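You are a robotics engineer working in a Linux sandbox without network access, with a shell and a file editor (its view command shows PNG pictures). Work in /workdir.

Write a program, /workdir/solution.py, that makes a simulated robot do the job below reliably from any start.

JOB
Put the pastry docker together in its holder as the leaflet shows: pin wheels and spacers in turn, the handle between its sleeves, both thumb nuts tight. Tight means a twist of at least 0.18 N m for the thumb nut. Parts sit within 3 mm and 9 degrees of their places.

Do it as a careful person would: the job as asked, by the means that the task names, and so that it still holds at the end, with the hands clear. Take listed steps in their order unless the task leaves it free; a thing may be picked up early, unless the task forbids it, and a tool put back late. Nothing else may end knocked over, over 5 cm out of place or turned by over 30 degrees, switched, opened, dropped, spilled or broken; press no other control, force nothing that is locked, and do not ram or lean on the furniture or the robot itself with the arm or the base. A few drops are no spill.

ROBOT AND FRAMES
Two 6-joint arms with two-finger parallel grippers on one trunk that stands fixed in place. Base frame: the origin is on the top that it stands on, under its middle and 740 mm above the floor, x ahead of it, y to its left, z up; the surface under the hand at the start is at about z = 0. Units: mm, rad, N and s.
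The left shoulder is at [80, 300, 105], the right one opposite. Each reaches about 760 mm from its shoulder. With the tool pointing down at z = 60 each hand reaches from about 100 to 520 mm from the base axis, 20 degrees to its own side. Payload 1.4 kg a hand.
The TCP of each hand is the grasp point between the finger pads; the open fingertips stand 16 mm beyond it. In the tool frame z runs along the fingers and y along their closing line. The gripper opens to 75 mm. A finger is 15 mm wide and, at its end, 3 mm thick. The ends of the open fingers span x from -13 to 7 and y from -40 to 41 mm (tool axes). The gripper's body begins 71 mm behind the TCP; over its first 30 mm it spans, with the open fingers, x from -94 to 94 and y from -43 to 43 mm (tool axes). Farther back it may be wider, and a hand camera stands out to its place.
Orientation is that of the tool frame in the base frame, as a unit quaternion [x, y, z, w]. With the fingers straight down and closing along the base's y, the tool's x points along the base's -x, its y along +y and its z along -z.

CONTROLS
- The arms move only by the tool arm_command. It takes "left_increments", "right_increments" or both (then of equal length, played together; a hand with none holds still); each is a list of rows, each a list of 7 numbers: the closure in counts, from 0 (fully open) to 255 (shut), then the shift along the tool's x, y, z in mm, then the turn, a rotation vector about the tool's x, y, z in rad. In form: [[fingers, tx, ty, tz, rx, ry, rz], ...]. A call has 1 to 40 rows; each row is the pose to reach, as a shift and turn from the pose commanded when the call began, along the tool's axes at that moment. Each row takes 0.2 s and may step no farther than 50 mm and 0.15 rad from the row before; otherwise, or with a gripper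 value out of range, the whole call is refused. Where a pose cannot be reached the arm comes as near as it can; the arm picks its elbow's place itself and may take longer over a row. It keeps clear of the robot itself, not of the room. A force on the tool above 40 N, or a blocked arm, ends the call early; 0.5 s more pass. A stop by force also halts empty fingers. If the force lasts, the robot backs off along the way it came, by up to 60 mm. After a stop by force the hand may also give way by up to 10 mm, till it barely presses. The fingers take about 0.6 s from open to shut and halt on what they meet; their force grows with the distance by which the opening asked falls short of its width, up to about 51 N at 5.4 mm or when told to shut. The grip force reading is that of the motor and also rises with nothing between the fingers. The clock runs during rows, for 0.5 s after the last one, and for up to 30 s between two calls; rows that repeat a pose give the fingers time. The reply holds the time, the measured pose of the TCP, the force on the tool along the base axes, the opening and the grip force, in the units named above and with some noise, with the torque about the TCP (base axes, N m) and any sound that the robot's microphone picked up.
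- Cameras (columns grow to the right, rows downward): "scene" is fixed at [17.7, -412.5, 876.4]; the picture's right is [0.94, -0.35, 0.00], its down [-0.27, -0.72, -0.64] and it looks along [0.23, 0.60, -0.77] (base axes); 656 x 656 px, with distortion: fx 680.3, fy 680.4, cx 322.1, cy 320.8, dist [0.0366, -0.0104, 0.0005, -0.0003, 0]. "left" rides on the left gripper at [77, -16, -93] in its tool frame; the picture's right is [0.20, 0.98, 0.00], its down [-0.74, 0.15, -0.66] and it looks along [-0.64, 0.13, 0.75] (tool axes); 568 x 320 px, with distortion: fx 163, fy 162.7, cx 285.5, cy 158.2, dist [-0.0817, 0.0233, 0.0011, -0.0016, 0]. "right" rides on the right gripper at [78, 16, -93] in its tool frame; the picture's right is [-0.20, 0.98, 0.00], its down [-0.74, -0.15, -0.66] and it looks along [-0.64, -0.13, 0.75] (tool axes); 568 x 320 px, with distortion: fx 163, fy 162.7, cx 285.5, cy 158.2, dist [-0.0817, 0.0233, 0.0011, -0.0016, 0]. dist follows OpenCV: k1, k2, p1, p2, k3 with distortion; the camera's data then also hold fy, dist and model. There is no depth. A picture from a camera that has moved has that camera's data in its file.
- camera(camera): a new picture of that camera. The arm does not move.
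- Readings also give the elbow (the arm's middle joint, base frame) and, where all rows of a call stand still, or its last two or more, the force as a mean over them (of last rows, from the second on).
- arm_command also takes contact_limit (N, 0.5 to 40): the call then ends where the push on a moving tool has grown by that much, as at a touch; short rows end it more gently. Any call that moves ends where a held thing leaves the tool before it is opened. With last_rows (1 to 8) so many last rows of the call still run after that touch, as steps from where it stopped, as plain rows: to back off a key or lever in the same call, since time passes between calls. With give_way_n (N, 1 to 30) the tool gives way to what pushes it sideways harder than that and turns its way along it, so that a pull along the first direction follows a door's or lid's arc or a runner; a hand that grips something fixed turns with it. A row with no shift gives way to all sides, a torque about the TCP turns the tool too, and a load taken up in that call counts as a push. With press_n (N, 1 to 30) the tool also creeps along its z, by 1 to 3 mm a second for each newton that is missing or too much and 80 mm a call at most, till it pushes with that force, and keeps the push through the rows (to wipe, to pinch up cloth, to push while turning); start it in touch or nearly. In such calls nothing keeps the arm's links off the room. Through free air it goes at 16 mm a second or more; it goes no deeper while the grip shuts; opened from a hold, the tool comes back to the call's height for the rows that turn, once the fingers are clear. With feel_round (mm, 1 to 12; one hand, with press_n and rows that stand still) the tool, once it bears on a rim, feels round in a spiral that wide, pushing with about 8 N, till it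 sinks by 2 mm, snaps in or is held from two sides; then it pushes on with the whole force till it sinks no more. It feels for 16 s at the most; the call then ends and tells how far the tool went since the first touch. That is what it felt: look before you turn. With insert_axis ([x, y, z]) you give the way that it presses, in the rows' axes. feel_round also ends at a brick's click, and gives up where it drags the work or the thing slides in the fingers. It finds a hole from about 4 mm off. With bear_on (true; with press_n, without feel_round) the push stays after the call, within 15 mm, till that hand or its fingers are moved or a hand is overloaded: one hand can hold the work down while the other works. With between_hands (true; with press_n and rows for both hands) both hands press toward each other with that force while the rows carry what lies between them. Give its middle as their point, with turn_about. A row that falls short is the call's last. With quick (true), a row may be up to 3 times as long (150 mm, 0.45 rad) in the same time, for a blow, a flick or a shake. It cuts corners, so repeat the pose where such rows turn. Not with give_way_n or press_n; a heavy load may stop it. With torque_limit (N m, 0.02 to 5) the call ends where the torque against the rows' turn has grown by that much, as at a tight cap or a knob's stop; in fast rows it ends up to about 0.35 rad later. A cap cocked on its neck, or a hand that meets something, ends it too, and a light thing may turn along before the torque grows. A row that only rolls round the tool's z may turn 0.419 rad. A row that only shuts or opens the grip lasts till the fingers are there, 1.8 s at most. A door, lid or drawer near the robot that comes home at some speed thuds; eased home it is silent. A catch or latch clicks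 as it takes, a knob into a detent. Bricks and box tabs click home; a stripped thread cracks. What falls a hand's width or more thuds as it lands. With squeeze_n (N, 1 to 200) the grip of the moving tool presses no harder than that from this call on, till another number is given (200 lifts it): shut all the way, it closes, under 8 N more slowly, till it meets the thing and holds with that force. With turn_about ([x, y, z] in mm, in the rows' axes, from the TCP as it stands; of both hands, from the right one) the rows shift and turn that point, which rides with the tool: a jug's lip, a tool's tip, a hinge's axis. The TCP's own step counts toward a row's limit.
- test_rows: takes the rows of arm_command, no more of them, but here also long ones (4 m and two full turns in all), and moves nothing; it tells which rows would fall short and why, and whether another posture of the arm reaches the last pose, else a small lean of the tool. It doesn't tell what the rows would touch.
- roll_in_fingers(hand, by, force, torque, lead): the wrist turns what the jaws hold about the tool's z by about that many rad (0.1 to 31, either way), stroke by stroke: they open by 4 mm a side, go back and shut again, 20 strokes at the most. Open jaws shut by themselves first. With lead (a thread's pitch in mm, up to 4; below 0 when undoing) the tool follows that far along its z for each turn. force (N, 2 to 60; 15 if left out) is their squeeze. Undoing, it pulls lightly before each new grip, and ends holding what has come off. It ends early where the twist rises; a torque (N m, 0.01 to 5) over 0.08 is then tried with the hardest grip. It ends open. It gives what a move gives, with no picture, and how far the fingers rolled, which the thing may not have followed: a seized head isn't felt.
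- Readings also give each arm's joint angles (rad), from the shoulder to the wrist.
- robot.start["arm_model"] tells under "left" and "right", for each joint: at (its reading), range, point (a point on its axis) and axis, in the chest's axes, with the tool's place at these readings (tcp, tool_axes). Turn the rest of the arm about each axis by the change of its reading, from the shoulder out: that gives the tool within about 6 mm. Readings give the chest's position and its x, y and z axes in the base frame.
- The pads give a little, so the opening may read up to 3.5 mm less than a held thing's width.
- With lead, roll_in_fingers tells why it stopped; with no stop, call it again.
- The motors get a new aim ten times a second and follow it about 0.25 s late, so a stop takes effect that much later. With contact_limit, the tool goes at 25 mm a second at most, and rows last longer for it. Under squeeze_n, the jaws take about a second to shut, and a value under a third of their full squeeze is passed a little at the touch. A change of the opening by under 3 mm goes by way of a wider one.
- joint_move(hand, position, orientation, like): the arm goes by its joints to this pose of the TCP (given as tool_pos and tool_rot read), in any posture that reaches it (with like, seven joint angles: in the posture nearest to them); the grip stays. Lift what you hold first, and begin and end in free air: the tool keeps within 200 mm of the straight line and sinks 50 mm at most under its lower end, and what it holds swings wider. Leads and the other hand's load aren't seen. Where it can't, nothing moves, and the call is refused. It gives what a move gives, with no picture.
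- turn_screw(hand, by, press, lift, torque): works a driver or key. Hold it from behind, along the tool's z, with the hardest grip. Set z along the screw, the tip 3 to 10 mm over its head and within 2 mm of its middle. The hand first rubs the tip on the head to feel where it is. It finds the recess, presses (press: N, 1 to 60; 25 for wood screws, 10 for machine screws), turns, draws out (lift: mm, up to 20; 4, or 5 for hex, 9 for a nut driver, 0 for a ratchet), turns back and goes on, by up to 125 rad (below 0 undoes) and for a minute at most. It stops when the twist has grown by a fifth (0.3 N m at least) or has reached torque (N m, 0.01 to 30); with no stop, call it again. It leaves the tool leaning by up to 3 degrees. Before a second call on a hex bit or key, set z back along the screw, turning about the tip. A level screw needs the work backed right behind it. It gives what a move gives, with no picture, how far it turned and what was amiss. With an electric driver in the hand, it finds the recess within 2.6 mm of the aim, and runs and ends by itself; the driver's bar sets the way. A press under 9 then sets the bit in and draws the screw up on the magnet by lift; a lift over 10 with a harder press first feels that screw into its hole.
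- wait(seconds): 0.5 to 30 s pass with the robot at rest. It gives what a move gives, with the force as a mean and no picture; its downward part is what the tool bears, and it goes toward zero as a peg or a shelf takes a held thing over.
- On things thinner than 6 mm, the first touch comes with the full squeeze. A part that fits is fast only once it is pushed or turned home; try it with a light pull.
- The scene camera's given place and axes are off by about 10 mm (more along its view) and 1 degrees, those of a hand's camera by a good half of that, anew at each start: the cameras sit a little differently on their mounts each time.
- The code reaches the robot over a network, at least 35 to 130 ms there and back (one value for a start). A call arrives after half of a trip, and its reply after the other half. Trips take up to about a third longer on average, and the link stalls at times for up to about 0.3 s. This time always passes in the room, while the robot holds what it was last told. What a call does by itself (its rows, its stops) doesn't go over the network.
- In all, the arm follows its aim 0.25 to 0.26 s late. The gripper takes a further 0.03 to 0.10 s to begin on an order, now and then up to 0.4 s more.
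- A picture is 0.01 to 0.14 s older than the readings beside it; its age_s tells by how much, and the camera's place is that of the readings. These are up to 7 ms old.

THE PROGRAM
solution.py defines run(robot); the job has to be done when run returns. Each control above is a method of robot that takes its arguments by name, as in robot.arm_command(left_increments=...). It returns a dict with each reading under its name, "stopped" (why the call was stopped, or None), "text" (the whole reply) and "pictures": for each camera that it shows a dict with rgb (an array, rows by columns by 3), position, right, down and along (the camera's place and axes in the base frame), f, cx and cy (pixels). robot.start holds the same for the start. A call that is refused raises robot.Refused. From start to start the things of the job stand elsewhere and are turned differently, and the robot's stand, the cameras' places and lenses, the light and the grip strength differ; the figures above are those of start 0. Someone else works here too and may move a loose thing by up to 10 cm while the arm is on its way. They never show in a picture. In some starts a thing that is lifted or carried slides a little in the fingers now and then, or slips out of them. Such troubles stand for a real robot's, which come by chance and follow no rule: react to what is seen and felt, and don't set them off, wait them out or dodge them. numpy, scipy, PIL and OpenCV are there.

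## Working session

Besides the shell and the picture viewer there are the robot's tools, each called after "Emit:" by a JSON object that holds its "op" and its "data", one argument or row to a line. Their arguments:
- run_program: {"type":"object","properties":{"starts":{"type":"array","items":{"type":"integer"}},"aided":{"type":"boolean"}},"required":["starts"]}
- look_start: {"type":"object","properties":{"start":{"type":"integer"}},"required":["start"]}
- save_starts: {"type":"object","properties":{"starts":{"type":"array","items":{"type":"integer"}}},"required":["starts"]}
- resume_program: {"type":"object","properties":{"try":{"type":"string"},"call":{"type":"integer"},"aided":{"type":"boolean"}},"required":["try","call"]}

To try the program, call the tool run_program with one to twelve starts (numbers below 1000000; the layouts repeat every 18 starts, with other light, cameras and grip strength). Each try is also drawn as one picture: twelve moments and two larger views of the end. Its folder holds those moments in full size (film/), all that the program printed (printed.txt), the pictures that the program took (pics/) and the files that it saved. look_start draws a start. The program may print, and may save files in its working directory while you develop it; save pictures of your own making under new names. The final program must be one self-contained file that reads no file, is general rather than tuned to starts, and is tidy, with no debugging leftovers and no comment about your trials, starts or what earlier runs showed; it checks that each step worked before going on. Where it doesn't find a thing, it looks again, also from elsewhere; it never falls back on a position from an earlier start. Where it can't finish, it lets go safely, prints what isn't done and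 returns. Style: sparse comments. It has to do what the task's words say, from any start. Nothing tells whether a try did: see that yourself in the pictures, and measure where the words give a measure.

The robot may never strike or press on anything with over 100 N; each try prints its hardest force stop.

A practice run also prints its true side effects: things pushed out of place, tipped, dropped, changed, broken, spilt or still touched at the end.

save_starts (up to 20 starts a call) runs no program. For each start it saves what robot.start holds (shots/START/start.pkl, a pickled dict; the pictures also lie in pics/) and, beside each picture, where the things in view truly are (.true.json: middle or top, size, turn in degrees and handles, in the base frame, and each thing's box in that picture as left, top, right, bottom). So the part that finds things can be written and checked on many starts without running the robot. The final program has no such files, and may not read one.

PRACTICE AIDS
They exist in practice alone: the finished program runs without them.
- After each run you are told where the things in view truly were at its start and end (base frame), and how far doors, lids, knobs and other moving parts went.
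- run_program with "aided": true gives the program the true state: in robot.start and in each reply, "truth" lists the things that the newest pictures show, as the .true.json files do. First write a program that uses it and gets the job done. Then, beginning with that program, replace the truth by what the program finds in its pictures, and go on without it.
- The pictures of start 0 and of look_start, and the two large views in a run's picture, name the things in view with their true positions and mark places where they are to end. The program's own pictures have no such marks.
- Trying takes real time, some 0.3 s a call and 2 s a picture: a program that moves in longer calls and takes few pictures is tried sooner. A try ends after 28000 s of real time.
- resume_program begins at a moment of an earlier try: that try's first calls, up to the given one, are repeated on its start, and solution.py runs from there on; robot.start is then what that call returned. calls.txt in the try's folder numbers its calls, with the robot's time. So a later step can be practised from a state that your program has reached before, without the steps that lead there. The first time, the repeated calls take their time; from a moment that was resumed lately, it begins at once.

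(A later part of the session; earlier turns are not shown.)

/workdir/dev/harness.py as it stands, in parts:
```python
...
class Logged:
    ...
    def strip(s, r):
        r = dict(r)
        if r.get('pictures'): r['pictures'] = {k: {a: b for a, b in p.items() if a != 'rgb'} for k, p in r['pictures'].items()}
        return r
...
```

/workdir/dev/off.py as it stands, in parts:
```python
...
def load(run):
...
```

```bash
cd /workdir; python3 - <<'E'
import pickle,numpy as np
np.set_printoptions(precision=1,suppress=True,linewidth=200)
L=pickle.load(open('runs/025_start1/log.pkl','rb'))
for i in range(373,381):
    n,k,r=L[i]
    print(i,n,{a:(np.array(b)[-1] if 'incr' in a else b) for a,b in k.items()}, len(k.get('left_increments',[])))
    print(r.get('text','')[:900])
print(L[0][2].keys())
print(L[0][2]['arm_model'])
E
```

```text
373 arm_command {'left_increments': array([112. ,  -6.5,   2.3, -24. ,   0. ,   0. ,  -0. ])} 3
time: 551.6
left_tool_pos: [156.1, 252.5, 102.8]
left_tool_rot: [-0.127, 0.983, 0.063, 0.12]
left_contact_force: [0.0, 0.5, -1.9]
left_wrist_torque: [0.05, -0.05, 0.0]
left_grip_width: 41.7
left_finger_force: 0.0
left_joint angles: [0.559, -0.649, 0.0, 2.332, 1.351, 1.82, 0.801]
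left_elbow: [-56.2, 373.4, 317.7]
right_tool_pos: [214.5, -300.5, 167.6]
right_tool_rot: [0.003, 0.996, 0.0, 0.088]
right_contact_force: [-0.5, -0.1, -0.7]
right_wrist_torque: [-0.04, 0.01, 0.0]
right_grip_width: 31.7
right_finger_force: 0.1
right_joint angles: [-0.003, -0.421, 0.0, 1.967, 1.419, 1.571, 0.002]
right_elbow: [-27.0, -300.3, 343.8]
left joints allow a turn about the tool's z of: [0.873, -1.047]
chest position: [0.2, 0.0, 104.9]
chest axes: [[1.0, 0.0, 0.0], [0.0, 1.0, 0.0], [0.0, 0.0, 1.0]]
374 arm_command {'left_increments': array([112. ,   5.9,  -1.9,  19.5,   0. ,   0. ,  -0. ])} 2
time: 552.8
left_tool_pos: [154.1, 251.7, 82.5]
left_tool_rot: [-0.127, 0.983, 0.063, 0.118]
left_contact_force: [1.2, 0.8, 1.5]
left_wrist_torque: [0.05, 0.03, -0.01]
left_grip_width: 41.7
left_finger_force: 0.0
left_joint angles: [0.569, -0.66, 0.0, 2.416, 1.281, 1.82, 0.812]
left_elbow: [-59.1, 373.8, 314.1]
right_tool_pos: [214.5, -300.5, 167.6]
right_tool_rot: [0.003, 0.996, 0.0, 0.088]
right_contact_force: [-0.4, 0.2, -0.7]
right_wrist_torque: [-0.02, 0.02, 0.04]
right_grip_width: 31.7
right_finger_force: 0.0
right_joint angles: [-0.003, -0.421, 0.0, 1.967, 1.419, 1.571, 0.002]
right_elbow: [-27.0, -300.3, 343.8]
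left joints allow a turn about the tool's z of: [0.524, -0.175]
chest position: [0.2, 0.0, 104.9]
chest axes: [[1.0, 0.0, 0.0], [0.0, 1.0, 0.0], [0.0, 0.0, 1.0]]
375 wait {'seconds': 0.6} 0
time: 554.0
left_tool_pos: [154.1, 251.8, 82.5]
left_tool_rot: [-0.126, 0.983, 0.062, 0.118]
left_contact_force: [0.7, 0.2, 1.3]
left_mean force: [1.41, 0.08, 1.05]
left_wrist_torque: [-0.02, 0.0, 0.0]
left_grip_width: 41.7
left_finger_force: 0.1
left_joint angles: [0.569, -0.66, 0.0, 2.416, 1.281, 1.82, 0.812]
left_elbow: [-59.1, 373.8, 314.1]
right_tool_pos: [214.5, -300.5, 167.6]
right_tool_rot: [0.003, 0.996, 0.0, 0.088]
right_contact_force: [0.0, -0.1, 0.3]
right_mean force: [-0.08, -0.07, -0.09]
right_wrist_torque: [-0.01, -0.03, 0.02]
right_grip_width: 31.7
right_finger_force: 0.1
right_joint angles: [-0.003, -0.421, 0.0, 1.967, 1.419, 1.571, 0.002]
right_elbow: [-27.0, -300.3, 343.8]
chest position: [0.2, 0.0, 104.9]
chest axes: [[1.0, 0.0, 0.0], [0.0, 1.0, 0.0], [0.0, 0.0, 1.0]]
376 camera {'camera': 'left'} 0
taken
377 arm_command {'left_increments': array([112. ,  13.4,  -4.7,  51.3,   0. ,  -0. ,   0. ])} 5
time: 555.8
left_tool_pos: [159.3, 248.8, 56.1]
left_tool_rot: [-0.127, 0.982, 0.053, 0.131]
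left_contact_force: [2.2, -1.2, 2.5]
left_wrist_torque: [0.09, 0.06, -0.04]
left_grip_width: 41.7
left_finger_force: 0.0
left_joint angles: [0.567, -0.668, 0.0, 2.524, 1.15, 1.82, 0.808]
left_elbow: [-60.9, 377.0, 311.5]
left hand out of reach, approached as far as the arm can: row 3 (row 3: the arm would meet the robot's body; short by 12.0 mm and 0.0 rad)
right_tool_pos: [214.5, -300.5, 167.6]
right_tool_rot: [0.003, 0.996, 0.0, 0.088]
right_contact_force: [-1.0, 0.3, 0.3]
right_wrist_torque: [-0.02, 0.0, -0.03]
right_grip_width: 31.7
right_finger_force: 0.0
right_joint angles: [-0.003, -0.421, 0.0, 1.967, 1.419, 1.571, 0.002]
right_elbow: [-27.0, -300.3, 343.8]
left joints allow a turn about the tool's z of: [0.524, 0.0]
chest position: [0.2, 0.0, 104.9]
chest axes: [[1.0, 0.0, 0.0], [0.0, 1.0
378 arm_command {'left_increments': array([112.,   0.,   0.,   0.,   0.,   0.,   0.])} 1
time: 556.6
left_tool_pos: [159.3, 248.9, 56.1]
left_tool_rot: [-0.128, 0.982, 0.054, 0.131]
left_contact_force: [2.4, -2.7, 2.6]
left_mean force: [2.51, -1.78, 2.52]
left_wrist_torque: [0.09, 0.1, -0.03]
left_grip_width: 41.8
left_finger_force: 0.1
left_joint angles: [0.567, -0.668, 0.0, 2.524, 1.15, 1.82, 0.808]
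left_elbow: [-60.9, 377.0, 311.5]
right_tool_pos: [214.5, -300.5, 167.6]
right_tool_rot: [0.003, 0.996, 0.0, 0.088]
right_contact_force: [0.0, -0.5, 1.0]
right_mean force: [-0.21, -0.54, 0.01]
right_wrist_torque: [-0.01, 0.02, -0.01]
right_grip_width: 31.7
right_finger_force: 0.1
right_joint angles: [-0.003, -0.421, 0.0, 1.967, 1.419, 1.571, 0.002]
right_elbow: [-27.0, -300.3, 343.8]
left joints allow a turn about the tool's z of: [0.524, 0.0]
chest position: [0.2, 0.0, 104.9]
chest axes: [[1.0, 0.0, 0.0], [0.0, 1.0, 0.0], [0.0, 0.0, 1.0]]
379 arm_command {'left_increments': array([112. ,  -7. ,   1.7, -23.9,   0. ,   0. ,  -0. ])} 3
time: 557.9
left_tool_pos: [155.1, 251.5, 80.4]
left_tool_rot: [-0.127, 0.983, 0.06, 0.121]
left_contact_force: [0.2, 0.9, 0.0]
left_wrist_torque: [0.04, -0.03, 0.01]
left_grip_width: 42.2
left_finger_force: 0.1
left_joint angles: [0.567, -0.665, 0.0, 2.426, 1.267, 1.819, 0.808]
left_elbow: [-60.3, 379.2, 312.4]
right_tool_pos: [214.5, -300.5, 167.6]
right_tool_rot: [0.003, 0.996, 0.0, 0.088]
right_contact_force: [-0.3, -0.6, 0.0]
right_wrist_torque: [0.02, -0.03, 0.03]
right_grip_width: 31.7
right_finger_force: 0.1
right_joint angles: [-0.003, -0.421, 0.0, 1.967, 1.419, 1.571, 0.002]
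right_elbow: [-27.0, -300.3, 343.8]
left joints allow a turn about the tool's z of: [0.524, -0.175]
chest position: [0.2, 0.0, 104.9]
chest axes: [[1.0, 0.0, 0.0], [0.0, 1.0, 0.0], [0.0, 0.0, 1.0]]
380 arm_command {'left_increments': array([112. ,  -6.6,   2.1, -24. ,   0. ,   0. ,  -0. ])} 3
time: 559.1
left_tool_pos: [156.7, 251.7, 103.8]
left_tool_rot: [-0.128, 0.983, 0.06, 0.121]
left_contact_force: [-2.2, -0.3, -1.6]
left_wrist_torque: [0.03, -0.03, 0.0]
left_grip_width: 42.2
left_finger_force: 0.0
left_joint angles: [0.557, -0.649, 0.0, 2.328, 1.349, 1.817, 0.801]
left_elbow: [-60.5, 373.1, 314.4]
right_tool_pos: [214.5, -300.5, 167.6]
right_tool_rot: [0.003, 0.996, 0.0, 0.088]
right_contact_force: [0.2, 0.0, 0.5]
right_wrist_torque: [-0.02, -0.03, -0.04]
right_grip_width: 31.7
right_finger_force: 0.1
right_joint angles: [-0.003, -0.421, 0.0, 1.967, 1.419, 1.571, 0.002]
right_elbow: [-27.0, -300.3, 343.8]
left joints allow a turn about the tool's z of: [0.873, -1.047]
chest position: [0.2, 0.0, 104.9]
chest axes: [[1.0, 0.0, 0.0], [0.0, 1.0, 0.0], [0.0, 0.0, 1.0]]
dict_keys(['stopped', 'text', 'time', 'left_tool_pos', 'left_tool_rot', 'left_contact_force', 'left_wrist_torque', 'left_grip_width', 'left_finger_force', 'left_joint angles', 'left_elbow', 'right_tool_pos', 'right_tool_rot', 'right_contact_force', 'right_wrist_torque', 'right_grip_width', 'right_finger_force', 'right_joint angles', 'right_elbow', 'chest position', 'chest axes', 'pictures', 'arm_model'])
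{'left': {'at': [0.00401, 0.43546, 0.0, 1.26257, 1.44845, 1.56678, 0.00524], 'range': [[-2.58309, 3.01942], [-1.53589, 2.05949], [0.0, 0.0], [0.03491, 3.05433], [-1.53589, 1.53589], [0.03491, 3.10669], [-2.05949, 2.05949]], 'point': [[60.0, 300.0, -40.9], [80.0, 299.9, 0.0], [80.0, 299.9, 0.0], [191.4, 299.4, 239.4], [442.0, 298.4, 267.8], [481.1, 298.3, 193.7], [441.5, 298.3, 158.5]], 'axis': [[0.0, 0.0, -1.0], [0.0041, 1.0, 0.0], [0.0, 0.0, 0.0], [0.0041, 1.0, 0.0], [0.0041, 1.0, 0.0], [1.0, -0.0041, -0.0048], [0.0048, 0.0041, 1.0]], 'slides': [False, False, False, False, False, False, False], 'tcp': [396.8, 297.7, 27.8], 'tool_axes': [[-1.0, -0.0011, 0.0048], [-0.0011, 1.0, -0.0041], [-0.0048, -0.0041, -1.0]]}, 'right': {'at': [0.00332, 0.43319, 0.0, 1.27077, 1.43449, 1.56765, 0.0075], 'range': [[-2.58309, 3.01942], [-1.53589, 2.05949], [0.0, 0.0], [0.03491, 3.05433], [-1.53589, 1.53589], [0.03491, 3.10669], [-2.05949, 2.05949]], 'point': [[60.0, -300.0, -40.9], [80.0, -299.9, 0.0], [80.0, -299.9, 0.0], [190.8, -299.5, 239.6], [441.6, -298.7, 266.6], [481.4, -298.6, 192.7], [442.0, -298.6, 157.3]], 'axis': [[0.0, 0.0, 1.0], [-0.0034, 1.0, 0.0], [0.0, 0.0, 0.0], [-0.0034, 1.0, 0.0], [-0.0034, 1.0, 0.0], [-1.0, -0.0034, -0.0031], [0.0031, 0.0031, -1.0]], 'slides': [False, False, False, False, False, False, False], 'tcp': [398.4, -298.0, 26.1], 'tool_axes': [[-1.0, 0.0041, -0.0031], [0.0041, 1.0, 0.0032], [0.0031, 0.0031, -1.0]]}}
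```

```bash
cd /workdir; head -150 runs/025_start1/trace.txt | cut -c1-200; python3 - <<'E'
import pickle,numpy as np,glob
for f in sorted(glob.glob('/workdir/runs/*/log.pkl')):
    try: L=pickle.load(open(f,'rb'))
    except Exception as e: continue
    s=set()
    for i,(n,k,r) in enumerate(L):
        t=r.get('text','') if isinstance(r,dict) else ''
        for l in t.split('\n'):
            if not l.startswith(('time','left_','right_','chest','The call')) and l.strip():
                s.add(l[:150])
    if '025' in f: print(f,list(s)[:30])
E
```

```text
[99 163s] survey [] [-420.  761.] ho83 fr65 pl77 ha89 wh88 wh87 wh82 wh78 wh78 sp99 sp96 sp93 sp92 sl92 sl84 nu90 nu87 bo0 ra0
[100 176s] pick sleeve [272.6 155.3  24. ] left tilt 24
[103 184s]   look l[-34, -16, 35, -38, 4, 4] fix [0.  0.2 0.2] n11 
[103 184s]   refind sleeve True 0.83 [-0.  0. -0.]
[109 192s]   picked w20.9
[109 192s] set_down sleeve [305. 180.   0.]
[112 194s]   look l[-24, -12, 33, -40, 1, -5] fix [0.1 0.1 0. ] n8 load sleeve 0.58 d[ 0.1  0.3 -0.2] [1. 1. 0.] w20.9
[114 198s]   press [-0.8  0.5 -3. ] F [-2.8  0.6  0.9]
[116 200s] pick nut [306.6 289.7   7. ] left tilt 24
[119 204s]   look l[-1, -17, 39, -41, 0, -5] fix [-0.5  0.6  0.7] n12 
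[119 204s]   refind nut True 0.67 [ 0.  0. -0.]
[126 213s]   picked w24.2
[126 213s] set_down nut [350. 270.   0.]
[129 215s]   look l[-6, -7, 32, -43, 5, 5] fix [-0.3  0.2  0.7] n11 load nut 0.62 d[0.2 0.5 0.4] [0. 1. 0.] w24.2
[131 219s]   press [-0.8  0.4 -1.9] F [0.7 0.2 1.8]
[133 221s] === step 0 frame
[133 221s] pick frame [337.3 -19.1  24. ] right tilt 26
[137 232s]   look r[46, 17, 1, -31, 26, 58] fix [0.8 0.7 3.1] n9 
[137 232s]   refind frame True 0.59 [ 0.1 -0.1 -0. ]
[146 242s]   picked w9.9
[146 242s] hold_out [260. -30.  55.]
[149 248s]   look r[85, 2, 50, -66, -58, 102] fix [-0.2 -0.1 -0.2] n10 load frame 0.69 d[ 1.2  0.4 -0.5] [-0. -0.  0.] w9.9
[149 248s] pick frame [262.7 -28.2 114.8] left tilt 27
[152 255s]   look l[-58, 10, -23, -8, 14, 26] fix [ 1.  -0.7 -1. ] n7 
[152 255s]   refind frame True 0.65 [-0.6  0.8 -0. ]
[162 273s]   picked w9.2
[165 278s]   look l[23, -26, 28, -14, -20, -51] fix [-0.3  1.4  0.2] n12 load frame 0.81 d[-0.  -0.7 -0.7] [-0. -0. -0.] w9.2
[171 285s]   press [ -1.    0.3 -14.6] F [ 2.3  2.2 -1.1]
[171 285s]   inserted 11.5 stroke 0
[172 286s]   home True [-0.5  0.4  0.4] want 1.5
[176 290s]   look l[30, -27, 23, -6, -22, -58] fix [-0.3  1.9 -0.6] n14 
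[176 290s]   confirm frame 0.78
[176 290s] === step 1 wheel
[176 290s] pick wheel [141.  555.7   7. ] left tilt 32
[179 297s]   look l[73, -21, 45, -51, 2, -3] fix [ 0.9  1.2 -0.1] n4 
[179 297s]   refind wheel True 0.75 [ 0. -0. -0.]
[184 303s]   picked w52.9
[187 308s]   look l[18, -34, 26, -18, -7, -17] fix [-0.8  1.1 -0.1] n15 load wheel 0.73 d[-0.2  0.7 -0.1] [-0.  1.  0.] w52.9 frame [-0.6 -0.  -0. ] [-0.  -0.1 -0.2]
[192 315s]   press [ -1.2   0.3 -10. ] F [ 1.4 -0.9  3.1]
[192 315s]   inserted 6.9 stroke 0
[194 318s]   home True [ -0.9   1.1 112. ] want 118.0
[195 319s]   lowered [-0.2 -0.4 87.8]
[199 323s]   look l[18, -34, 25, -17, -8, -17] fix [-0.9  1.   0. ] n15  frame [-0.6  0.2 -0.1] [ 0.  -0.1 -0.2]
[199 323s]   confirm wheel 0.74
[199 323s] === step 2 spacer
[199 323s] pick spacer [269.6 430.3   6. ] left tilt 32
[202 329s]   look l[33, -27, 49, -49, 1, -3] fix [-0.3 -0.4  0.1] n11 
[202 329s]   refind spacer True 0.79 [-0.  0. -0.]
[210 338s]   picked w20.6
[213 343s]   look l[7, -33, 25, -17, 14, 18] fix [-0.5 -0.4 -0.2] n13 load spacer 0.66 d[-1.   0.1  0.1] [-1.  1.  0.] w20.6 frame [-0.6 -0.3 -0. ] [-0.  -0.  -0.2]
[217 348s]   press [-0.8  1.2 -9.4] F [0.5 0.  1.2]
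[217 348s]   inserted 6.4 stroke 0
[219 351s]   home True [-1.2  1.2 97.2] want 104.0
[220 352s]   lowered [-0.   1.5 67.2]
[224 356s]   look l[5, -34, 26, -17, 16, 20] fix [-0.4  0.1 -0.3] n13  frame [-0.5 -0.2  0. ] [-0.  -0.   0.3]
[224 356s]   confirm spacer 0.72
[224 356s] === step 3 wheel
[224 356s] pick wheel [234.9 553.    7. ] left tilt 32
[227 361s]   look l[57, -11, 38, -54, 1, -4] fix [ 0.8  1.1 -0.2] n4 
[227 361s]   refind wheel True 0.78 [-0.  0. -0.]
[234 370s]   picked w52.1
[237 375s]   look l[19, -34, 26, -18, -8, -17] fix [-1.   1.1  0. ] n13 load wheel 0.75 d[-0.2  0.8  0.2] [-0. -0. -2.] w52.1 frame [-0.9  0.4 -0. ] [-0.  -0.1 -0.1]
[243 382s]   press [-1.6 -0.  -8.7] F [0.8 0.1 0.8]
[243 382s]   inserted 6.2 stroke 0
[245 385s]   home True [-0.6  1.1 87. ] want 92.0
[246 387s]   lowered [-0.1 -0.5 54.7]
[250 390s]   look l[18, -34, 25, -17, -7, -17] fix [-0.8  0.6 -0. ] n13  frame [-0.7  0.8 -0. ] [ 0.2 -0.2 -0.3]
[250 390s]   confirm wheel 0.63
[250 390s] === step 4 spacer
[250 390s] pick spacer [407.9 255.4   6. ] left tilt 32
[253 396s]   look l[-8, -1, 30, -55, 7, 8] fix [0.  0.3 0.3] n8 
[253 396s]   refind spacer True 0.87 [ 0.1  0.  -0. ]
[263 407s]   picked w19.3
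[266 412s]   look l[18, -34, 26, -18, -7, -16] fix [-0.6  1.3  0.1] n12 load spacer 0.61 d[-0.3  0.3 -0.1] [ 0.  1. -0.] w19.3 frame [-0.8  0.1 -0.1] [-0.2 -0.1  0.2]
[272 419s]   press [-0.8 -0.2 -8.6] F [1.3 0.4 1.6]
[272 419s]   inserted 5.6 stroke 0
[274 422s]   home True [-0.8  1.2 72.4] want 78.0
[275 424s]   lowered [-0.7 -0.  38.4]
[279 428s]   look l[19, -34, 26, -18, -8, -17] fix [-1.   1.   0.2] n12  frame [-0.8  0.4 -0.1] [ 0.  -0.1  0. ]
[279 428s]   confirm spacer 0.70
[279 428s] === step 5 wheel
[279 428s] pick wheel [247.1 634.5   7. ] left tilt 32
[282 433s]   look l[63, 5, 23, -55, -1, -7] fix [1.  0.5 0.5] n2 
[282 433s]   refind wheel True 0.73 [-0.   0.1  0. ]
[288 440s]   picked w52.3
[291 446s]   look l[13, -35, 26, -20, 2, 0] fix [-0.9 -0.1  0.2] n9 load wheel 0.77 d[-0.5  0.6 -1. ] [-1.  0. -1.] w52.3 frame [-0.7 -0.   0.1] [ 0.  -0.  -0.1]
[296 452s]   press [ -0.5   0.4 -10.2] F [ 1.7 -1.1  0.9]
[296 452s]   inserted 7.4 stroke 0
[298 455s]   home True [-1.2  0.8 58.1] want 66.0
[299 456s]   lowered [ 0.2 -0.2 44.7]
[303 460s]   look l[12, -35, 26, -19, 4, 0] fix [-0.9  0.5 -0.2] n9  frame [-0.6 -0.1  0. ] [ 0.  -0.1 -0.1]
[303 460s]   confirm wheel 0.69
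[303 460s] === step 6 spacer
[303 460s] pick spacer [391.9 464.    6. ] left tilt 32
[306 466s]   look l[28, 3, 26, -55, -4, -11] fix [ 0.5 -0.4  0.3] n4 
[306 466s]   refind spacer True 0.88 [-0.  -0.1 -0. ]
[314 474s]   picked w19.7
[317 479s]   look l[13, -34, 26, -19, 3, 0] fix [-1.   0.4 -0. ] n8 load spacer 0.58 d[-1.1  0.4 -0.6] [-0.  1. -0.] w19.7 frame [-0.5 -0.1  0. ] [-0.  -0.1  0.2]
[323 486s]   press [-1.1  1.2 -9.9] F [-0.2 -0.9 -0.9]
[323 486s]   inserted 7.6 stroke 0
[326 491s]   home True [-0.8  1.7 41.6] want 52.0
[327 493s]   lowered [ 0.6  0.4 13.4]
[331 497s]   look l[12, -36, 27, -19, 4, 1] fix [-0.7  0.4 -0. ] n8  frame [-0.6  0.3  0.1] [-0.  -0.1 -0.3]
[331 497s]   confirm spacer 0.68
[331 497s] === step 7 wheel
[331 497s] pick wheel [371.6 544.9   7. ] left tilt 32
[334 502s]   look l[38, 8, 20, -54, 6, 4] fix [ 0.6 -0.3  0.2] n1 
[334 502s]   refind wheel True 0.83 [ 0.  0. -0.]
[342 512s]   picked w51.9
[345 516s]   look l[3, -31, 24, -14, 22, 35] fix [-0.2 -0.7 -0.2] n7 load wheel 0.63 d[-0.1  0.6 -0.7] [-0.  1.  0.] w51.9 frame [-0.5  0.1  0.1] [ 0.  -0.   0.5]
[351 523s]   press [-0.8  1.1 -8.7] F [ 0.8 -1.4  1.4]
[351 523s]   inserted 5.6 stroke 0
[354 528s]   home True [-1.1  1.  33.8] want 40.0
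[355 530s]   lowered [-0.6  0.4 14.8]
[359 533s]   look l[2, -31, 24, -14, 24, 37] fix [-0.1 -0.7 -0.4] n7  frame [-0.7 -0.   0. ] [-0.1 -0.1  0.4]
[359 533s]   confirm wheel 0.65
[359 533s] === step 8 spacer
[359 533s] pick spacer [165.6 235.3   6. ] left tilt 16
[362 539s]   look l[-31, -38, 48, -16, 14, 45] fix [-0.4 -0.  -0.2] n7  frame [-0.7  0.1  0.1] [ 0.  -0.   0.4]
[362 539s]   refind spacer True 0.98 [ 0.  0. -0.]
[363 541s] SETBACK the hand did not get to its place < settle<pick<mount<work<run<run<run<<module><_run_code<_run_module_as_m
[366 544s] pick spacer [165.7 235.4   6. ] left tilt 16
[369 546s]   look l[-32, -38, 49, -17, 14, 45] fix [-0.2  0.1 -0.2] n7  frame [-0.7  0.1  0.1] [ 0.1 -0.1  0.3]
[369 546s]   refind spacer True 0.99 [ 0.  0. -0.]
[370 548s] SETBACK the hand did not get to its place < settle<pick<mount<work<run<run<run<<module><_run_code<_run_module_as_m
[373 552s] pick spacer [165.7 235.5   6. ] left tilt 16
[376 554s]   look l[-33, -38, 48, -17, 14, 47] fix [-0.3  0.3  0.3] n7  frame [-0.8  0.1  0.1] [ 0.1 -0.1  0.3]
[376 554s]   refind spacer True 0.99 [-0.  0. -0.]
[377 556s] SETBACK the hand did not get to its place < settle<pick<mount<work<run<run<run<<module><_run_code<_run_module_as_m
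[380 559s] pick spacer [165.6 235.6   6. ] left tilt 16
[383 562s]   look l[-32, -38, 48, -16, 14, 46] fix [-0.2  0.3  0.1] n7  frame [-0.8  0.1  0.1] [ 0.2 -0.1  0.4]
[383 562s]   refind spacer True 0.98 [-0. -0. -0.]
[384 563s] SETBACK the hand did not get to its place < settle<pick<mount<work<run<run<run<<module><_run_code<_run_module_as_m
[387 567s] pick spacer [165.5 235.6   6. ] left tilt 16
[390 569s]   look l[-33, -38, 48, -17, 14, 46] fix [0.1 0.3 0.1] n7  frame [-0.9  0.1  0.1] [ 0.1 -0.1  0.3]
[390 569s]   refind spacer True 0.99 [ 0.  0. -0.]
[391 571s] SETBACK the hand did not get to its place < settle<pick<mount<work<run<run<run<<module><_run_code<_run_module_as_m
[394 574s] pick spacer [165.7 235.6   6. ] left tilt 16
[397 576s]   look l[-32, -38, 48, -17, 14, 46] fix [ 0.1  0.1 -0. ] n7  frame [-0.9 -0.   0.1] [ 0.2 -0.1  0.3]
[397 576s]   refind spacer True 0.98 [-0. -0. -0.]
[398 578s] SETBACK the hand did not get to its place < settle<pick<mount<work<run<run<run<<module><_run_code<_run_module_as_m
[401 582s] pick spacer [165.5 235.6   6. ] left tilt 16
[404 584s]   look l[-32, -38, 48, -17, 14, 46] fix [-0.3  0.6  0.1] n7  frame [-0.8  0.1  0.1] [ 0.  -0.1  0.4]
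[404 584s]   refind spacer True 0.98 [ 0.  0. -0.]
[405 586s] SETBACK the hand did not get to its place < settle<pick<mount<work<run<run<run<<module><_run_code<_run_module_as_m
[408 589s] pick spacer [165.6 235.6   6. ] left tilt 16
[411 591s]   look l[-33, -38, 48, -16, 14, 46] fix [-0.3  0.5 -0.1] n7  frame [-0.8  0.1  0.1] [ 0.1 -0.1  0.3]
[411 591s]   refind spacer True 0.98 [-0. -0. -0.]
[412 593s] SETBACK the hand did not get to its place < settle<pick<mount<work<run<run<run<<module><_run_code<_run_module_as_m
[415 596s] pick spacer [165.5 235.5   6. ] left tilt 16
/workdir/runs/025_start1/log.pkl ["left joints allow a turn about the tool's z of: [0.349, -3.84]", "left joints allow a turn about the tool's z of: [3.84, -0.349]", "left hand out of reach, approached as far as the arm can: row 3 (row 3: the arm would meet the robot's body; short by 7.0 mm and 0.0 rad)", "left joints allow a turn about the tool's z of: [2.793, -1.92]", "left joints allow a turn about the tool's z of: [1.92, -2.269]", "left joints allow a turn about the tool's z of: [2.269, -2.094]", "left joints allow a turn about the tool's z of: [0.873, -1.047]", "left joints allow a turn about the tool's z of: [2.094, -2.094]", "left joints allow a turn about the tool's z of: [3.665, -0.524]", "left joints allow a turn about the tool's z of: [1.047, -2.443]", "right joints allow a turn about the tool's z of: [3.665, -0.524]", "left joints allow a turn about the tool's z of: [2.094, -2.269]", "left joints allow a turn about the tool's z of: [3.665, -0.698]", "left joints allow a turn about the tool's z of: [1.047, -3.316]", "right joints allow a turn about the tool's z of: [1.222, -2.967]", "left joints allow a turn about the tool's z of: [1.92, -2.618]", "right joints allow a turn about the tool's z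 of: [1.396, -2.793]", "left joints allow a turn about the tool's z of: [0.698, -1.047]", "left joints allow a turn about the tool's z of: [0.349, 0.0]", "left joints allow a turn about the tool's z of: [2.269, -2.269]", "left joints allow a turn about the tool's z of: [3.142, -1.571]", "right joints allow a turn about the tool's z of: [4.014, -0.175]", "left joints allow a turn about the tool's z of: [1.92, -2.443]", "left joints allow a turn about the tool's z of: [0.524, 0.0]", "left joints allow a turn about the tool's z of: [2.443, -2.269]", "left joints allow a turn about the tool's z of: [3.142, -1.047]", "left hand out of reach, approached as far as the arm can: row 3 (row 3: the arm would meet the robot's body; short by 8.0 mm and 0.0 rad)", "left joints allow a turn about the tool's z of: [0.349, -1.92]", "right joints allow a turn about the tool's z of: [0.349, -3.84]", "left hand out of reach, approached as far as the arm can: row 3 (row 3: the arm would meet the robot's body; short by 11.0 mm and 0.0 rad)"]
/workdir/runs/025_start12/log.pkl ["left joints allow a turn about the tool's z of: [1.222, -2.793]", "left joints allow a turn about the tool's z of: [0.349, -3.84]", "left joints allow a turn about the tool's z of: [3.84, -0.349]", "right joints allow a turn about the tool's z of: [4.189, -0.175]", "right joints allow a turn about the tool's z of: [2.094, -1.92]", "left joints allow a turn about the tool's z of: [1.92, -2.269]", "right joints allow a turn about the tool's z of: [2.618, -1.571]", "left joints allow a turn about the tool's z of: [2.094, -2.094]", "left joints allow a turn about the tool's z of: [1.222, 0.0]", "right joints allow a turn about the tool's z of: [1.92, -2.443]", "left joints allow a turn about the tool's z of: [3.665, -0.524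]", "left joints allow a turn about the tool's z of: [1.047, -0.175]", "right joints allow a turn about the tool's z of: [1.222, -3.142]", "left joints allow a turn about the tool's z of: [1.396, -2.793]", "right joints allow a turn about the tool's z of: [3.665, -0.524]", "left joints allow a turn about the tool's z of: [2.094, -2.269]", "left joints allow a turn about the tool's z of: [3.665, -0.698]", "right joints allow a turn about the tool's z of: [1.92, -1.571]", "right joints allow a turn about the tool's z of: [1.745, -2.618]", "right joints allow a turn about the tool's z of: [1.222, -2.967]", "right joints allow a turn about the tool's z of: [2.967, -1.222]", "right joints allow a turn about the tool's z of: [2.094, -1.745]", "right joints allow a turn about the tool's z of: [2.793, -1.396]", "left joints allow a turn about the tool's z of: [1.222, -2.967]", "left joints allow a turn about the tool's z of: [1.92, -2.618]", "left joints allow a turn about the tool's z of: [3.316, -0.873]", "right joints allow a turn about the tool's z of: [1.396, -2.793]", "left joints allow a turn about the tool's z of: [2.269, -2.269]", "right joints allow a turn about the tool's z of: [2.269, -2.094]", "left joints allow a turn about the tool's z of: [1.047, 0.0]"]
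```

```bash
cd /workdir; cat runs/025_start12/printed.txt | head; grep -l test_rows dev/*.py; python3 - <<'E'
import pickle,numpy as np,glob
for f in sorted(glob.glob('/workdir/runs/*/log.pkl')):
    try: L=pickle.load(open(f,'rb'))
    except Exception as e: continue
    c=0
    for i,(n,k,r) in enumerate(L):
        if n=='test_rows' and c<3: print(f,i,r); c+=1
E
sed -n '100,330p' runs/025_start12/trace.txt | cut -c1-170
```

```text
done 16 [794 1202s] cpu 116 heard []
[641 964s] SETBACK the nut is gone from its place < pick<mount<work<run<run<run<<module><_run_code<_run_module
[313 468s]   look l[-58, 13, -18, -16, 15, 44] fix [ 1.3 -0.6 -0.2] n9  frame [ 0.2  0.2 -0. ] [-0.  -0.   0.6]
[313 468s]   confirm wheel 0.77
[313 468s] === step 8 spacer
[313 468s] pick spacer [208.8 -19.6   6. ] right tilt 40
[317 479s]   look r[70, -12, 39, -58, -26, -41] fix [-0.4 -0.2 -0.3] n12  frame [0.1 0.1 0. ] [ 0.1  0.1 -0.4]
[317 479s]   refind spacer True 0.66 [ 0.   0.1 -0. ]
[326 489s]   picked w20.2
[329 494s]   look r[59, -4, 9, -40, -18, -29] fix [ 0.1 -0.1 -0.5] n7 load spacer 0.66 d[-0.6  0.1  0.3] [-1.  2.  0.] w20.2 frame [-0.2 -0.2 -0.1] [ 0.1  0.1 -0.1]
[335 500s]   press [ -1.2  -0.2 -15.7] F [0.1 0.  2.2]
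[335 500s]   inserted 12.5 stroke 0
[336 502s]   home True [-0.1  0.9 22. ] want 26.0
[337 503s]   lowered [-0.3  0.6  4.1]
[341 507s]   look r[58, -6, 11, -43, -18, -27] fix [ 0.3  0.9 -0.8] n6  frame [-0.2  0.1 -0.1] [0.1 0.1 0.1]
[341 507s]   confirm spacer 0.70
[341 507s] === step 9 wheel
[341 507s] pick wheel [173.6 325.3   7. ] left tilt 28
[345 518s]   look l[-19, -4, 38, -12, 12, -25] fix [-1.1  0.3 -0.7] n1 
[345 518s]   refind wheel True 0.94 [-2.3  1.1  0. ]
[354 529s]   picked w51.9
[357 537s]   look l[-73, 7, 1, -18, 24, -106] fix [-0.   0.3 -0.3] n8 load wheel 0.64 d[ 3.7 -0.8  1.9] [1. 0. 0.] w51.9
[363 543s]   press [ -0.3  -0.5 -15.5] F [ 0.4 -4.3  1.6]
[363 543s]   inserted 12.7 stroke 0
[364 545s]   home True [ 0.8  0.8 10. ] want 14.0
[365 546s]   lowered [-0.2 -0.   4.1]
[369 549s]   look l[-73, 7, -1, -18, 25, -106] fix [-0.3  0.5 -0. ] n9  frame [0.6 0.1 0. ] [-0.1 -0.1 -0.6]
[369 549s]   confirm wheel 0.72
[369 549s] === step 10 sleeve
[369 549s] pick sleeve [ 459.8 -157.6   24. ] right tilt 24
[374 562s]   look r[17, 19, -3, -40, 3, 2] fix [0.6 0.7 0.1] n6 
[374 562s]   refind sleeve True 0.80 [-0.  0. -0.]
[382 572s]   picked w21.5
[385 576s]   look r[48, 2, -6, -18, -7, -22] fix [ 0.1  0.6 -0.5] n7 load sleeve 0.52 d[ 2.6 -0.2 -3. ] [-8. 14. -0.] w21.5 frame [ 0.2  0.2 -0. ] [-0.1  0.   0.6]
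[388 580s]   look r[47, -15, 15, -40, 0, -6] fix [ 0.2 -0.3 -0.5] n6 load sleeve 0.65 d[-0.4 -0.1  0.5] [ 0. -1. -0.] w21.5 frame [ 0.1  0.  -0.1] [ 0.1 -0.   0.4]
[391 585s]   press [ -0.6  -0.  -16. ] F [2.5 2.3 2.5]
[391 585s]   inserted 13.3 stroke 0
[392 586s]   home True [ -1.2  -0.4 115.1] want 118.0
[393 589s]   lowered [ 8.7  7.5 35.7]
[397 593s]   look r[47, -14, 14, -38, 0, -6] fix [ 0.1  0.1 -0.7] n6  frame [-0.2  0.1 -0.1] [ 0.   0.  -0.5]
[397 593s]   confirm sleeve 0.66
[397 593s] === step 11 handle
[397 593s] pick handle [ 283.  -246.1   12.2] right tilt 20
[400 600s]   look r[13, -7, 29, -18, -20, -104] fix [ 1.1  0.8 -0.4] n2 
[400 600s]   refind handle True 0.95 [-0.  -0.1 -0. ]
[408 609s]   picked w22.2
[412 619s]   look r[37, 1, -3, -9, 16, 45] fix [ 0.8 -0.3 -0.7] n5 load handle 0.87 d[ 1.9  0.6 -1.6] [0. 0. 0.] w22.0 frame [ 0.1  0.3 -0. ] [-0.   0.  -0.1]
[417 625s]   press [-0.1 -0.2 -6.4] F [2.  0.7 0.6]
[417 625s]   inserted 3.4 stroke 0
[420 630s]   home True [ 0.4  0.9 57.2] want 70.0
[421 632s]   lowered [-0.3  0.7  3.9]
[425 636s]   look r[38, 2, -5, -8, 16, 45] fix [ 0.6  0.1 -0.8] n7  frame [-0.1  0.9  0. ] [ 0.5 -0.   0.9]
[425 636s]   confirm handle 0.00
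[425 636s] === step 12 sleeve
[425 636s] pick sleeve [376.2 -43.2  24. ] left tilt 24
[429 647s]   look l[-46, 32, -21, -35, -14, -24] fix [ 0.6 -0.9  0.9] n6  frame [ 0.2 -0.1  0.1] [-0.   0.  -0.9]
[429 647s]   refind sleeve True 0.68 [ 0.  -0.1 -0. ]
[437 656s]   picked w20.3
[440 660s]   look l[-57, 23, -33, -16, -10, -14] fix [ 0.6 -0.7  1.2] n5 load sleeve 0.58 d[ 0.7  0.8 -0.8] [ 0. -1.  0.] w20.3 frame [ 0.1 -0.8 -0. ] [-0.9 -0.1  0.5]
[446 668s]   press [-0.1  0.3 -9.6] F [ 5.  -5.8  4.1]
[446 668s]   inserted 7.1 stroke 0
[448 670s]   home True [-0.8 -1.1 39.3] want 46.0
[449 672s]   lowered [-0.1  0.1  4.5]
[453 676s]   look l[-56, 24, -35, -14, -11, -13] fix [ 1.1 -1.   0.5] n6  frame [-0.1  0.7  0. ] [-0.  -0.2  0.2]
[453 676s]   confirm sleeve 0.62
[453 676s] === step 13 plate
[453 676s] pick plate [368.4  38.8  15.5] left tilt 32
[456 681s]   look l[-33, 24, -7, -27, -33, -72] fix [0.8 0.6 0.3] n6  frame [ 0.3 -0.2  0.1] [-0.1 -0.  -0.9]
[456 681s]   refind plate True 0.79 [-0.  0.  0.]
[465 691s]   picked w29.5
[468 696s]   look l[-51, 10, -11, -27, -23, -32] fix [ 0.6 -0.2 -0.1] n5 load plate 0.83 d[ 2.7  0.2 -1.6] [ 0. -0.  0.] w29.2 frame [-0.5  0.2 -0.1] [-0.3 -0.2 -0.2]
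[474 703s]   press [ -0.5  -0.4 -11.9] F [ 1.4 -1.8  0.3]
[474 703s]   inserted 9.2 stroke 0
[475 704s]   home True [-1.6 -0.8 -0.8] want 1.5
[479 708s]   look l[-51, 11, -12, -28, -22, -32] fix [ 0.4 -0.8  0.1] n5  frame [-0.1  0.2 -0. ] [-0.3 -0.  -0.1]
[479 708s]   confirm plate 0.83
[479 708s] === step 14 nut
[479 708s] pick nut [448.5 -85.4   7. ] left tilt 32
[482 713s]   look l[-46, 42, -32, -45, -1, 5] fix [2.  0.3 0.8] n2 
[482 713s]   refind nut True 0.78 [ 0. -0. -0.]
[489 722s]   picked w24.7
[492 728s]   look l[-61, 11, -14, -17, 25, 59] fix [ 0.6  0.3 -0. ] n4 load nut 0.59 d[-2.3 -0.1 -1.2] [ 0.  1. -0.] w24.7 frame [-0.3  0.2 -0.1] [ 0.4 -0.1 -0. ]
[498 735s]   press [ 0.  -0.1 -3.5] F [ 1.3 -3.4  5.4]
[499 738s]   swing -105/-105 dz -0.7 T 0.09 w24.7 
[503 745s]   look l[-63, 10, -12, -18, 27, 61] fix [ 1.2 -0.7  0.3] n4 load nut 0.63 d[-0.3  0.1  0.5] [0. 0. 0.] w24.6 frame [-0.1  0.5  0. ] [1.  0.2 0.4]
[509 752s]   press [-0.2  0.1 -6.5] F [ 1.1 -1.9  5.8]
[510 756s]   swing -105/-105 dz -2.2 T 0.04 w24.6 
[510 756s]   inserted 5.0 stroke 105
[516 765s]   swing -104/-105 dz -0.2 T 0.11 w24.7 
[522 775s]   swing -105/-105 dz 0.3 T 0.13 w25.3 
[528 784s]   swing -104/-105 dz 0.6 T 0.08 w24.9 
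[533 794s]   swing -104/-105 dz -0.1 T 0.02 w24.8 
[538 802s]   swing -105/-105 dz 0.5 T 0.08 w24.5 
[544 812s]   swing -105/-105 dz 0.4 T 0.05 w25.3 
[549 820s]   swing -104/-105 dz 0.2 T 0.06 w24.4 
[555 830s]   swing -104/-105 dz -0.3 T 0.07 w25.4 
[561 839s]   swing -104/-105 dz -0.7 T 0.04 w24.8 
[566 847s]   swing -104/-105 dz -0.1 T 0.08 w25.2 
[572 856s]   swing -105/-105 dz -0.1 T 0.08 w25.0 
[578 865s]   swing -104/-105 dz 0.1 T 0.06 w25.1 
[584 874s]   swing -104/-105 dz 0.1 T 0.08 w24.5 
[590 884s]   swing -104/-105 dz 0.9 T 0.06 w24.9 
[594 892s]   swing -104/-105 dz 0.3 T 0.11 w24.5 
[599 901s]   swing -104/-105 dz 0.8 T 0.12 w24.9 
[605 910s]   swing -105/-105 dz 0.1 T 0.10 w25.1 
[610 919s]   swing -104/-105 dz -0.1 T 0.10 w24.7 
[616 928s]   swing -104/-105 dz -1.0 T 0.12 w25.2 
[622 937s]   swing -105/-105 dz 0.7 T 0.07 w24.7 
[627 946s]   swing -91/-105 dz -1.0 T -0.02 w25.0 stopped in row 13 (left hand): the torqu
[629 949s]   swing -93/-94 dz -0.3 T 0.22 w24.8 
[630 950s]   swing -96/-97 dz -0.7 T 0.35 w24.8 
[631 950s]   swing -100/-100 dz -0.6 T 0.43 w24.8 
[632 951s]   swing -103/-103 dz -0.8 T 0.46 w24.8 
[633 952s]   swing -106/-106 dz 0.1 T 0.47 w24.8 
[637 955s]   look l[-46, 9, -10, -21, -31, -53] fix [-0.1 -0.3  0. ] n4  frame [-0.4 -0.4 -0.1] [ 0.3 -0.1 -0.2]
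[637 955s]   confirm nut 0.72
[637 955s] === step 15 nut
[637 955s] pick nut [ 215.  -134.9    7. ] right tilt 32
[641 964s]   look r[57, -24, 43, -37, -26, -58] fix [-0.5  0.3 -0.4] n5  frame [-1.7 -0.3  0.1] [ 1.4 -0.5 -1. ]
[641 964s]   refind nut False 0.02 [0. 0. 0.]
[641 964s] SETBACK the nut is gone from its place < pick<mount<work<run<run<run<<module><_run_code<_run_module_as_main
[643 967s] SEARCH nut [ 215.1 -135.     7. ]
[646 971s]   look r[36, -19, 28, -14, 0, -1] fix [-0.6  0.  -0.2] n2 
[649 975s]   look r[70, -16, 20, -20, 0, 0] fix [-0.3 -0.2 -0.1] n2  frame [-0.   0.3  0. ] [-0.1  0.   0. ]
[649 975s] FOUND nut [142.9 -96.9   7. ] [0. 0. 1.] 0.93
[649 975s] pick nut [142.9 -96.9   7. ] right tilt 24
[652 979s]   look r[67, -26, 44, -41, -3, -12] fix [-0.4 -0.3 -0.3] n4  frame [-0.2  0.3  0.1] [-0.1 -0.   0. ]
[652 979s]   refind nut True 0.74 [-0. -0. -0.]
[661 989s]   picked w24.2
[664 994s]   look r[42, 8, -11, -8, 22, 56] fix [0.2 0.1 0.2] n3 load nut 0.58 d[-4.3  0.3  4.7] [ 2. -1.  0.] w24.2 frame [-0.2  0.1  0. ] [-0.3 -0.  -1.1]
[670 1001s]   press [-0.6  0.2 -6.4] F [3.2 3.3 3.9]
[671 1004s]   swing -105/-105 dz -5.9 T 0.05 w24.2 
[671 1004s]   inserted 9.0 stroke 105
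[677 1013s]   swing -105/-105 dz -1.3 T 0.07 w24.9 
[682 1022s]   swing -105/-105 dz -0.0 T 0.04 w24.6 
[687 1030s]   swing -104/-105 dz -0.6 T 0.08 w24.7 
[693 1040s]   swing -105/-105 dz -1.0 T 0.06 w24.3 
[698 1048s]   swing -104/-105 dz -0.5 T -0.01 w25.0 
[704 1058s]   swing -104/-105 dz -0.2 T 0.07 w24.3 
[710 1067s]   swing -104/-105 dz -0.5 T 0.07 w25.2 
[716 1077s]   swing -104/-105 dz 0.5 T 0.07 w24.6 
[721 1085s]   swing -105/-105 dz -0.2 T 0.07 w25.1 
[726 1094s]   swing -105/-105 dz -0.1 T 0.09 w24.6 
[731 1102s]   swing -105/-105 dz -0.8 T 0.06 w25.1 
[737 1111s]   swing -105/-105 dz -0.1 T 0.10 w24.4 
[743 1120s]   swing -105/-105 dz 0.1 T 0.06 w24.9 
[748 1129s]   swing -105/-105 dz -0.3 T 0.09 w24.3 
[752 1136s]   swing -104/-105 dz -0.0 T 0.04 w24.9 
[757 1145s]   swing -105/-105 dz 0.4 T 0.11 w24.4 
[762 1153s]   swing -104/-105 dz -0.4 T 0.10 w24.8 
[768 1162s]   swing -105/-105 dz -0.5 T 0.08 w24.7 
[773 1171s]   swing -105/-105 dz 0.6 T 0.08 w24.7 
[778 1179s]   swing -104/-105 dz 0.1 T 0.10 w24.3 
[784 1189s]   swing -86/-105 dz -0.1 T -0.07 w24.3 stopped in row 13 (right hand): the torq
[786 1191s]   swing -88/-89 dz -0.0 T 0.11 w24.0 
[787 1192s]   swing -90/-92 dz -0.7 T 0.40 w24.0 
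[788 1193s]   swing -94/-95 dz -0.4 T 0.45 w24.0 
[789 1194s]   swing -97/-98 dz -0.1 T 0.59 w24.0 
[793 1197s]   look r[50, 5, -9, -13, -14, -47] fix [ 0.3  0.3 -0.5] n4  frame [-0.8 -0.1 -0. ] [ 0.2  0.  -0.8]
[793 1197s]   confirm nut 0.58
```

```bash
cd /workdir; cat dev/off.py dev/mont.py dev/ck.py dev/ed.py; ls runs/025_start12/pics | sed -n '1,6p;100,110p'; python3 - <<'E'
import pickle,numpy as np
np.set_printoptions(precision=1,suppress=True,linewidth=200)
L=pickle.load(open('runs/025_start12/log.pkl','rb'))
for i,(n,k,r) in enumerate(L):
    t=r.get('text','')
    for l in t.split('\n'):
        if 'reach' in l or 'stopped' in l or 'slid' in l or 'left the' in l: print(i,l[:200])
for i in range(391,397):
    n,k,r=L[i]
    print(i,n,{a:(np.array(b)[-1] if 'incr' in a else b) for a,b in k.items()}, r.get('right_tool_pos'), r.get('right_contact_force'), r.get('right_wrist_torque'), r.get('right_grip_width'))
E
```

```text
import os; os.environ['OMP_NUM_THREADS']='1'; os.environ['OPENBLAS_NUM_THREADS']='1'
import pickle,glob,time,sys
from sol import *
from mont import mont,rundir
np.set_printoptions(precision=1,suppress=True,linewidth=200)
class Fake:
    Refused=KeyError
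def load(run):
    d=rundir(run); L=pickle.load(open(d+'/log.pkl','rb')); r=Fake(); r.start=L[0][2]; r.dir=d; r.log=L
    link=Link(r); arms={h:Arm(link,h) for h in('left','right')}; pics=[]; last=r.start; truth={}
    files=sorted([f for f in glob.glob(d+'/pics/*.png') if '/000_' not in f],key=lambda f:int(os.path.basename(f).split('_')[0]))
    for i,(n,k,x) in enumerate(L):
        if 'left_tool_pos' in x: last=x
        for t in x.get('truth') or []: truth.setdefault((t['name'],*t['centre']),t)
        if n=='camera':
            f=files.pop(0)
            if k['camera']=='scene': continue
            h=k['camera']; p=dict(x['pictures'][h]); p['rgb']=cv2.imread(f)[:,:,::-1]; pics.append((i,h,p,last))
    return r,arms,pics,list(truth.values())
def view(arms,pic):
    i,h,p,last=pic; arms[h].link.reply=last; v=View(arms[h],p); v.i=i; return v
def bgr(im): return np.ascontiguousarray(np.clip(im[...,::-1],0,255).astype(np.uint8))
RUNS=['22.0','22.1']+[f'23.{i}' for i in range(2,8)]
def overlay(v,things,k=3,box=None,others=()):
    im=cv2.resize(bgr(v.rgb),None,fx=k,fy=k,interpolation=cv2.INTER_CUBIC)
    for t in things:
        for u in (v.outline(t,[o for o in others if o is not t])[:,3:5]+.5)*k-.5:
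            x,y=int(round(u[0])),int(round(u[1])); im[max(0,y):y+2,max(0,x):x+2]=(0,255,0)
    if box is not None:
        u=(v.locate(np.array(box[0],float))[0]*k).astype(int).clip(0,[568*k,320*k]); r=box[1]*k; im=np.pad(im,((r,r),(r,r),(0,0)))[u[1]:u[1]+2*r,u[0]:u[0]+2*r]
    return im
import sys,cv2,numpy as np,glob,os
def mont(ims,out,cols=2,k=1.5,labels=None):
    o=[]
    for i,im in enumerate(ims):
        im=cv2.resize(im,None,fx=k,fy=k,interpolation=cv2.INTER_CUBIC if k>1 else cv2.INTER_AREA) if k!=1 else im.copy()
        if labels: cv2.putText(im,str(labels[i]),(5,20),0,.6,(255,0,255),2)
        o.append(im)
    H=max(i.shape[0] for i in o);W=max(i.shape[1] for i in o)
    o=[np.pad(i,((0,H-i.shape[0]),(0,W-i.shape[1]),(0,0))) for i in o]
    while len(o)%cols: o.append(o[0]*0)
    cv2.imwrite(out,np.vstack([np.hstack(o[i:i+cols]) for i in range(0,len(o),cols)]))
def rundir(a):
    r,_,s=str(a).partition('.'); return sorted(glob.glob(f'/workdir/runs/{int(r):03d}_start{s or "*"}'))[0]
if __name__=='__main__':
    run=rundir(sys.argv[1]); cols=int(sys.argv[2]); k=float(sys.argv[3])
    crop=None; a=sys.argv[4:]
    if a and ',' in a[0]: crop=list(map(int,a[0].split(','))); a=a[1:]
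    f=[]
    for x in a:
        if '-' in x:
            lo,hi=map(int,x.split('-')); f+=[g for g in sorted(glob.glob(run+'/pics/*.png'),key=lambda g:int(os.path.basename(g).split('_')[0])) if lo<=int(os.path.basename(g).split('_')[0])<=hi]
        else: f+=glob.glob(run+f'/pics/{int(x):03d}_*.png')
    ims=[cv2.imread(x) for x in f]
    if crop: ims=[i[crop[1]:crop[3],crop[0]:crop[2]] for i in ims]
    mont(ims,'/workdir/v/a.png',cols,k,[os.path.basename(x)[:-4] for x in f])
from off import *
import re,json
exec(open('/workdir/dev/harness.py').read())
NM={'docker frame':'frame','pin wheel':'wheel','spacer ring':'spacer','long sleeve':'sleeve','docker handle':'handle','cheek plate':'plate','thumb nut':'nut'}
def truth(s):
    T={}
    for f in glob.glob(f'/workdir/shots/{s%18}/pics/*.true.json'):
        for t in json.load(open(f))['things']: T[(t['name'],tuple(np.round(t['centre'])))]=t
    return [(NM.get(n,n),np.array(c)) for n,c in T]
def getjob(run,name='survey'): return restore(rundir(run)+f'/ck_{name}.pkl',None)
if __name__=='__main__':
  for run in sys.argv[1:]:
    J=getjob(run); tr=truth(int(run.split('.')[1])); print(run,'fixed',[np.round(b[:6]).tolist() for b in J.table.fixed if b[2]>99])
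    for t in J.table.things:
        d=min([norm(c[:2]-t.middle[:2]) for k,c in tr if k==t.kind],default=-1)
        if d>22: print('   odd',t.kind,t.middle,round(t.support,2))
    for k,c in tr:
        if k in COUNTS and min([norm(c[:2]-t.middle[:2]) for t in J.table.things if k==t.kind],default=99)>22: print('   miss',k,c)
def sub(p,a,b,n=1):
    import glob; p=glob.glob('/workdir/src/'+p+'_*.py')[0]
    s=open(p).read(); assert a in s,(p,a); open(p,'w').write(s.replace(a,b) if n==0 else s.replace(a,b,n))
def between(p,a,b,new):
    import glob; p=glob.glob('/workdir/src/'+p+'_*.py')[0]
    s=open(p).read(); i=s.index(a); j=s.index(b,i) if b else len(s); open(p,'w').write(s[:i]+new+s[j:])
000_left.json
000_left.png
000_right.json
000_right.png
000_scene.json
000_scene.png
298_right.png
306_right.json
306_right.png
320_right.json
320_right.png
324_left.json
324_left.png
337_left.json
337_left.png
352_left.json
352_left.png
627 stopped in row 13 (left hand): the torque grew by the amount asked; the commanded pose is now the measured one
784 stopped in row 13 (right hand): the torque grew by the amount asked; the commanded pose is now the measured one
391 arm_command {'right_increments': array([255.,   0.,   0.,   0.,   0.,   0.,   0.]), 'press_n': 3, 'insert_axis': [0.6381211731536752, -0.009635023423079456, 0.7698756618419718]} [274.1, -67.8, 182.0] [2.5, 2.3, 2.5] [-0.05, 0.07, -0.04] 21.5
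392 arm_command {'right_increments': array([255.,   0.,   0.,   0.,   0.,   0.,   0.]), 'press_n': 5, 'insert_axis': [0.6381197258473671, -0.008081550934287984, 0.7698947356742856]} [273.0, -68.2, 172.2] [1.5, 1.8, 2.1] [-0.06, 0.04, 0.06] 21.5
393 arm_command {'right_increments': array([255. ,  52.9,  -5.4,  68.9,   0. ,  -0. ,   0. ])} [283.1, -59.5, 92.9] [0.5, -3.5, 7.6] [0.29, -0.1, -0.08] 20.4
394 arm_command {'right_increments': array([125.,   0.,   0.,   0.,   0.,   0.,   0.])} [276.9, -63.6, 86.0] [-0.9, -1.0, -0.1] [0.02, -0.07, -0.06] 38.6
395 arm_command {'right_increments': array([125. , -74.4,   6.4, -97. ,  -0. ,   0. ,  -0. ])} [273.2, -68.7, 208.6] [-1.4, -0.7, -1.5] [0.03, -0.02, -0.05] 38.6
396 wait {'seconds': 0.6} [273.2, -68.6, 208.7] [-2.2, -1.4, -1.8] [-0.02, -0.04, -0.03] 38.6
```

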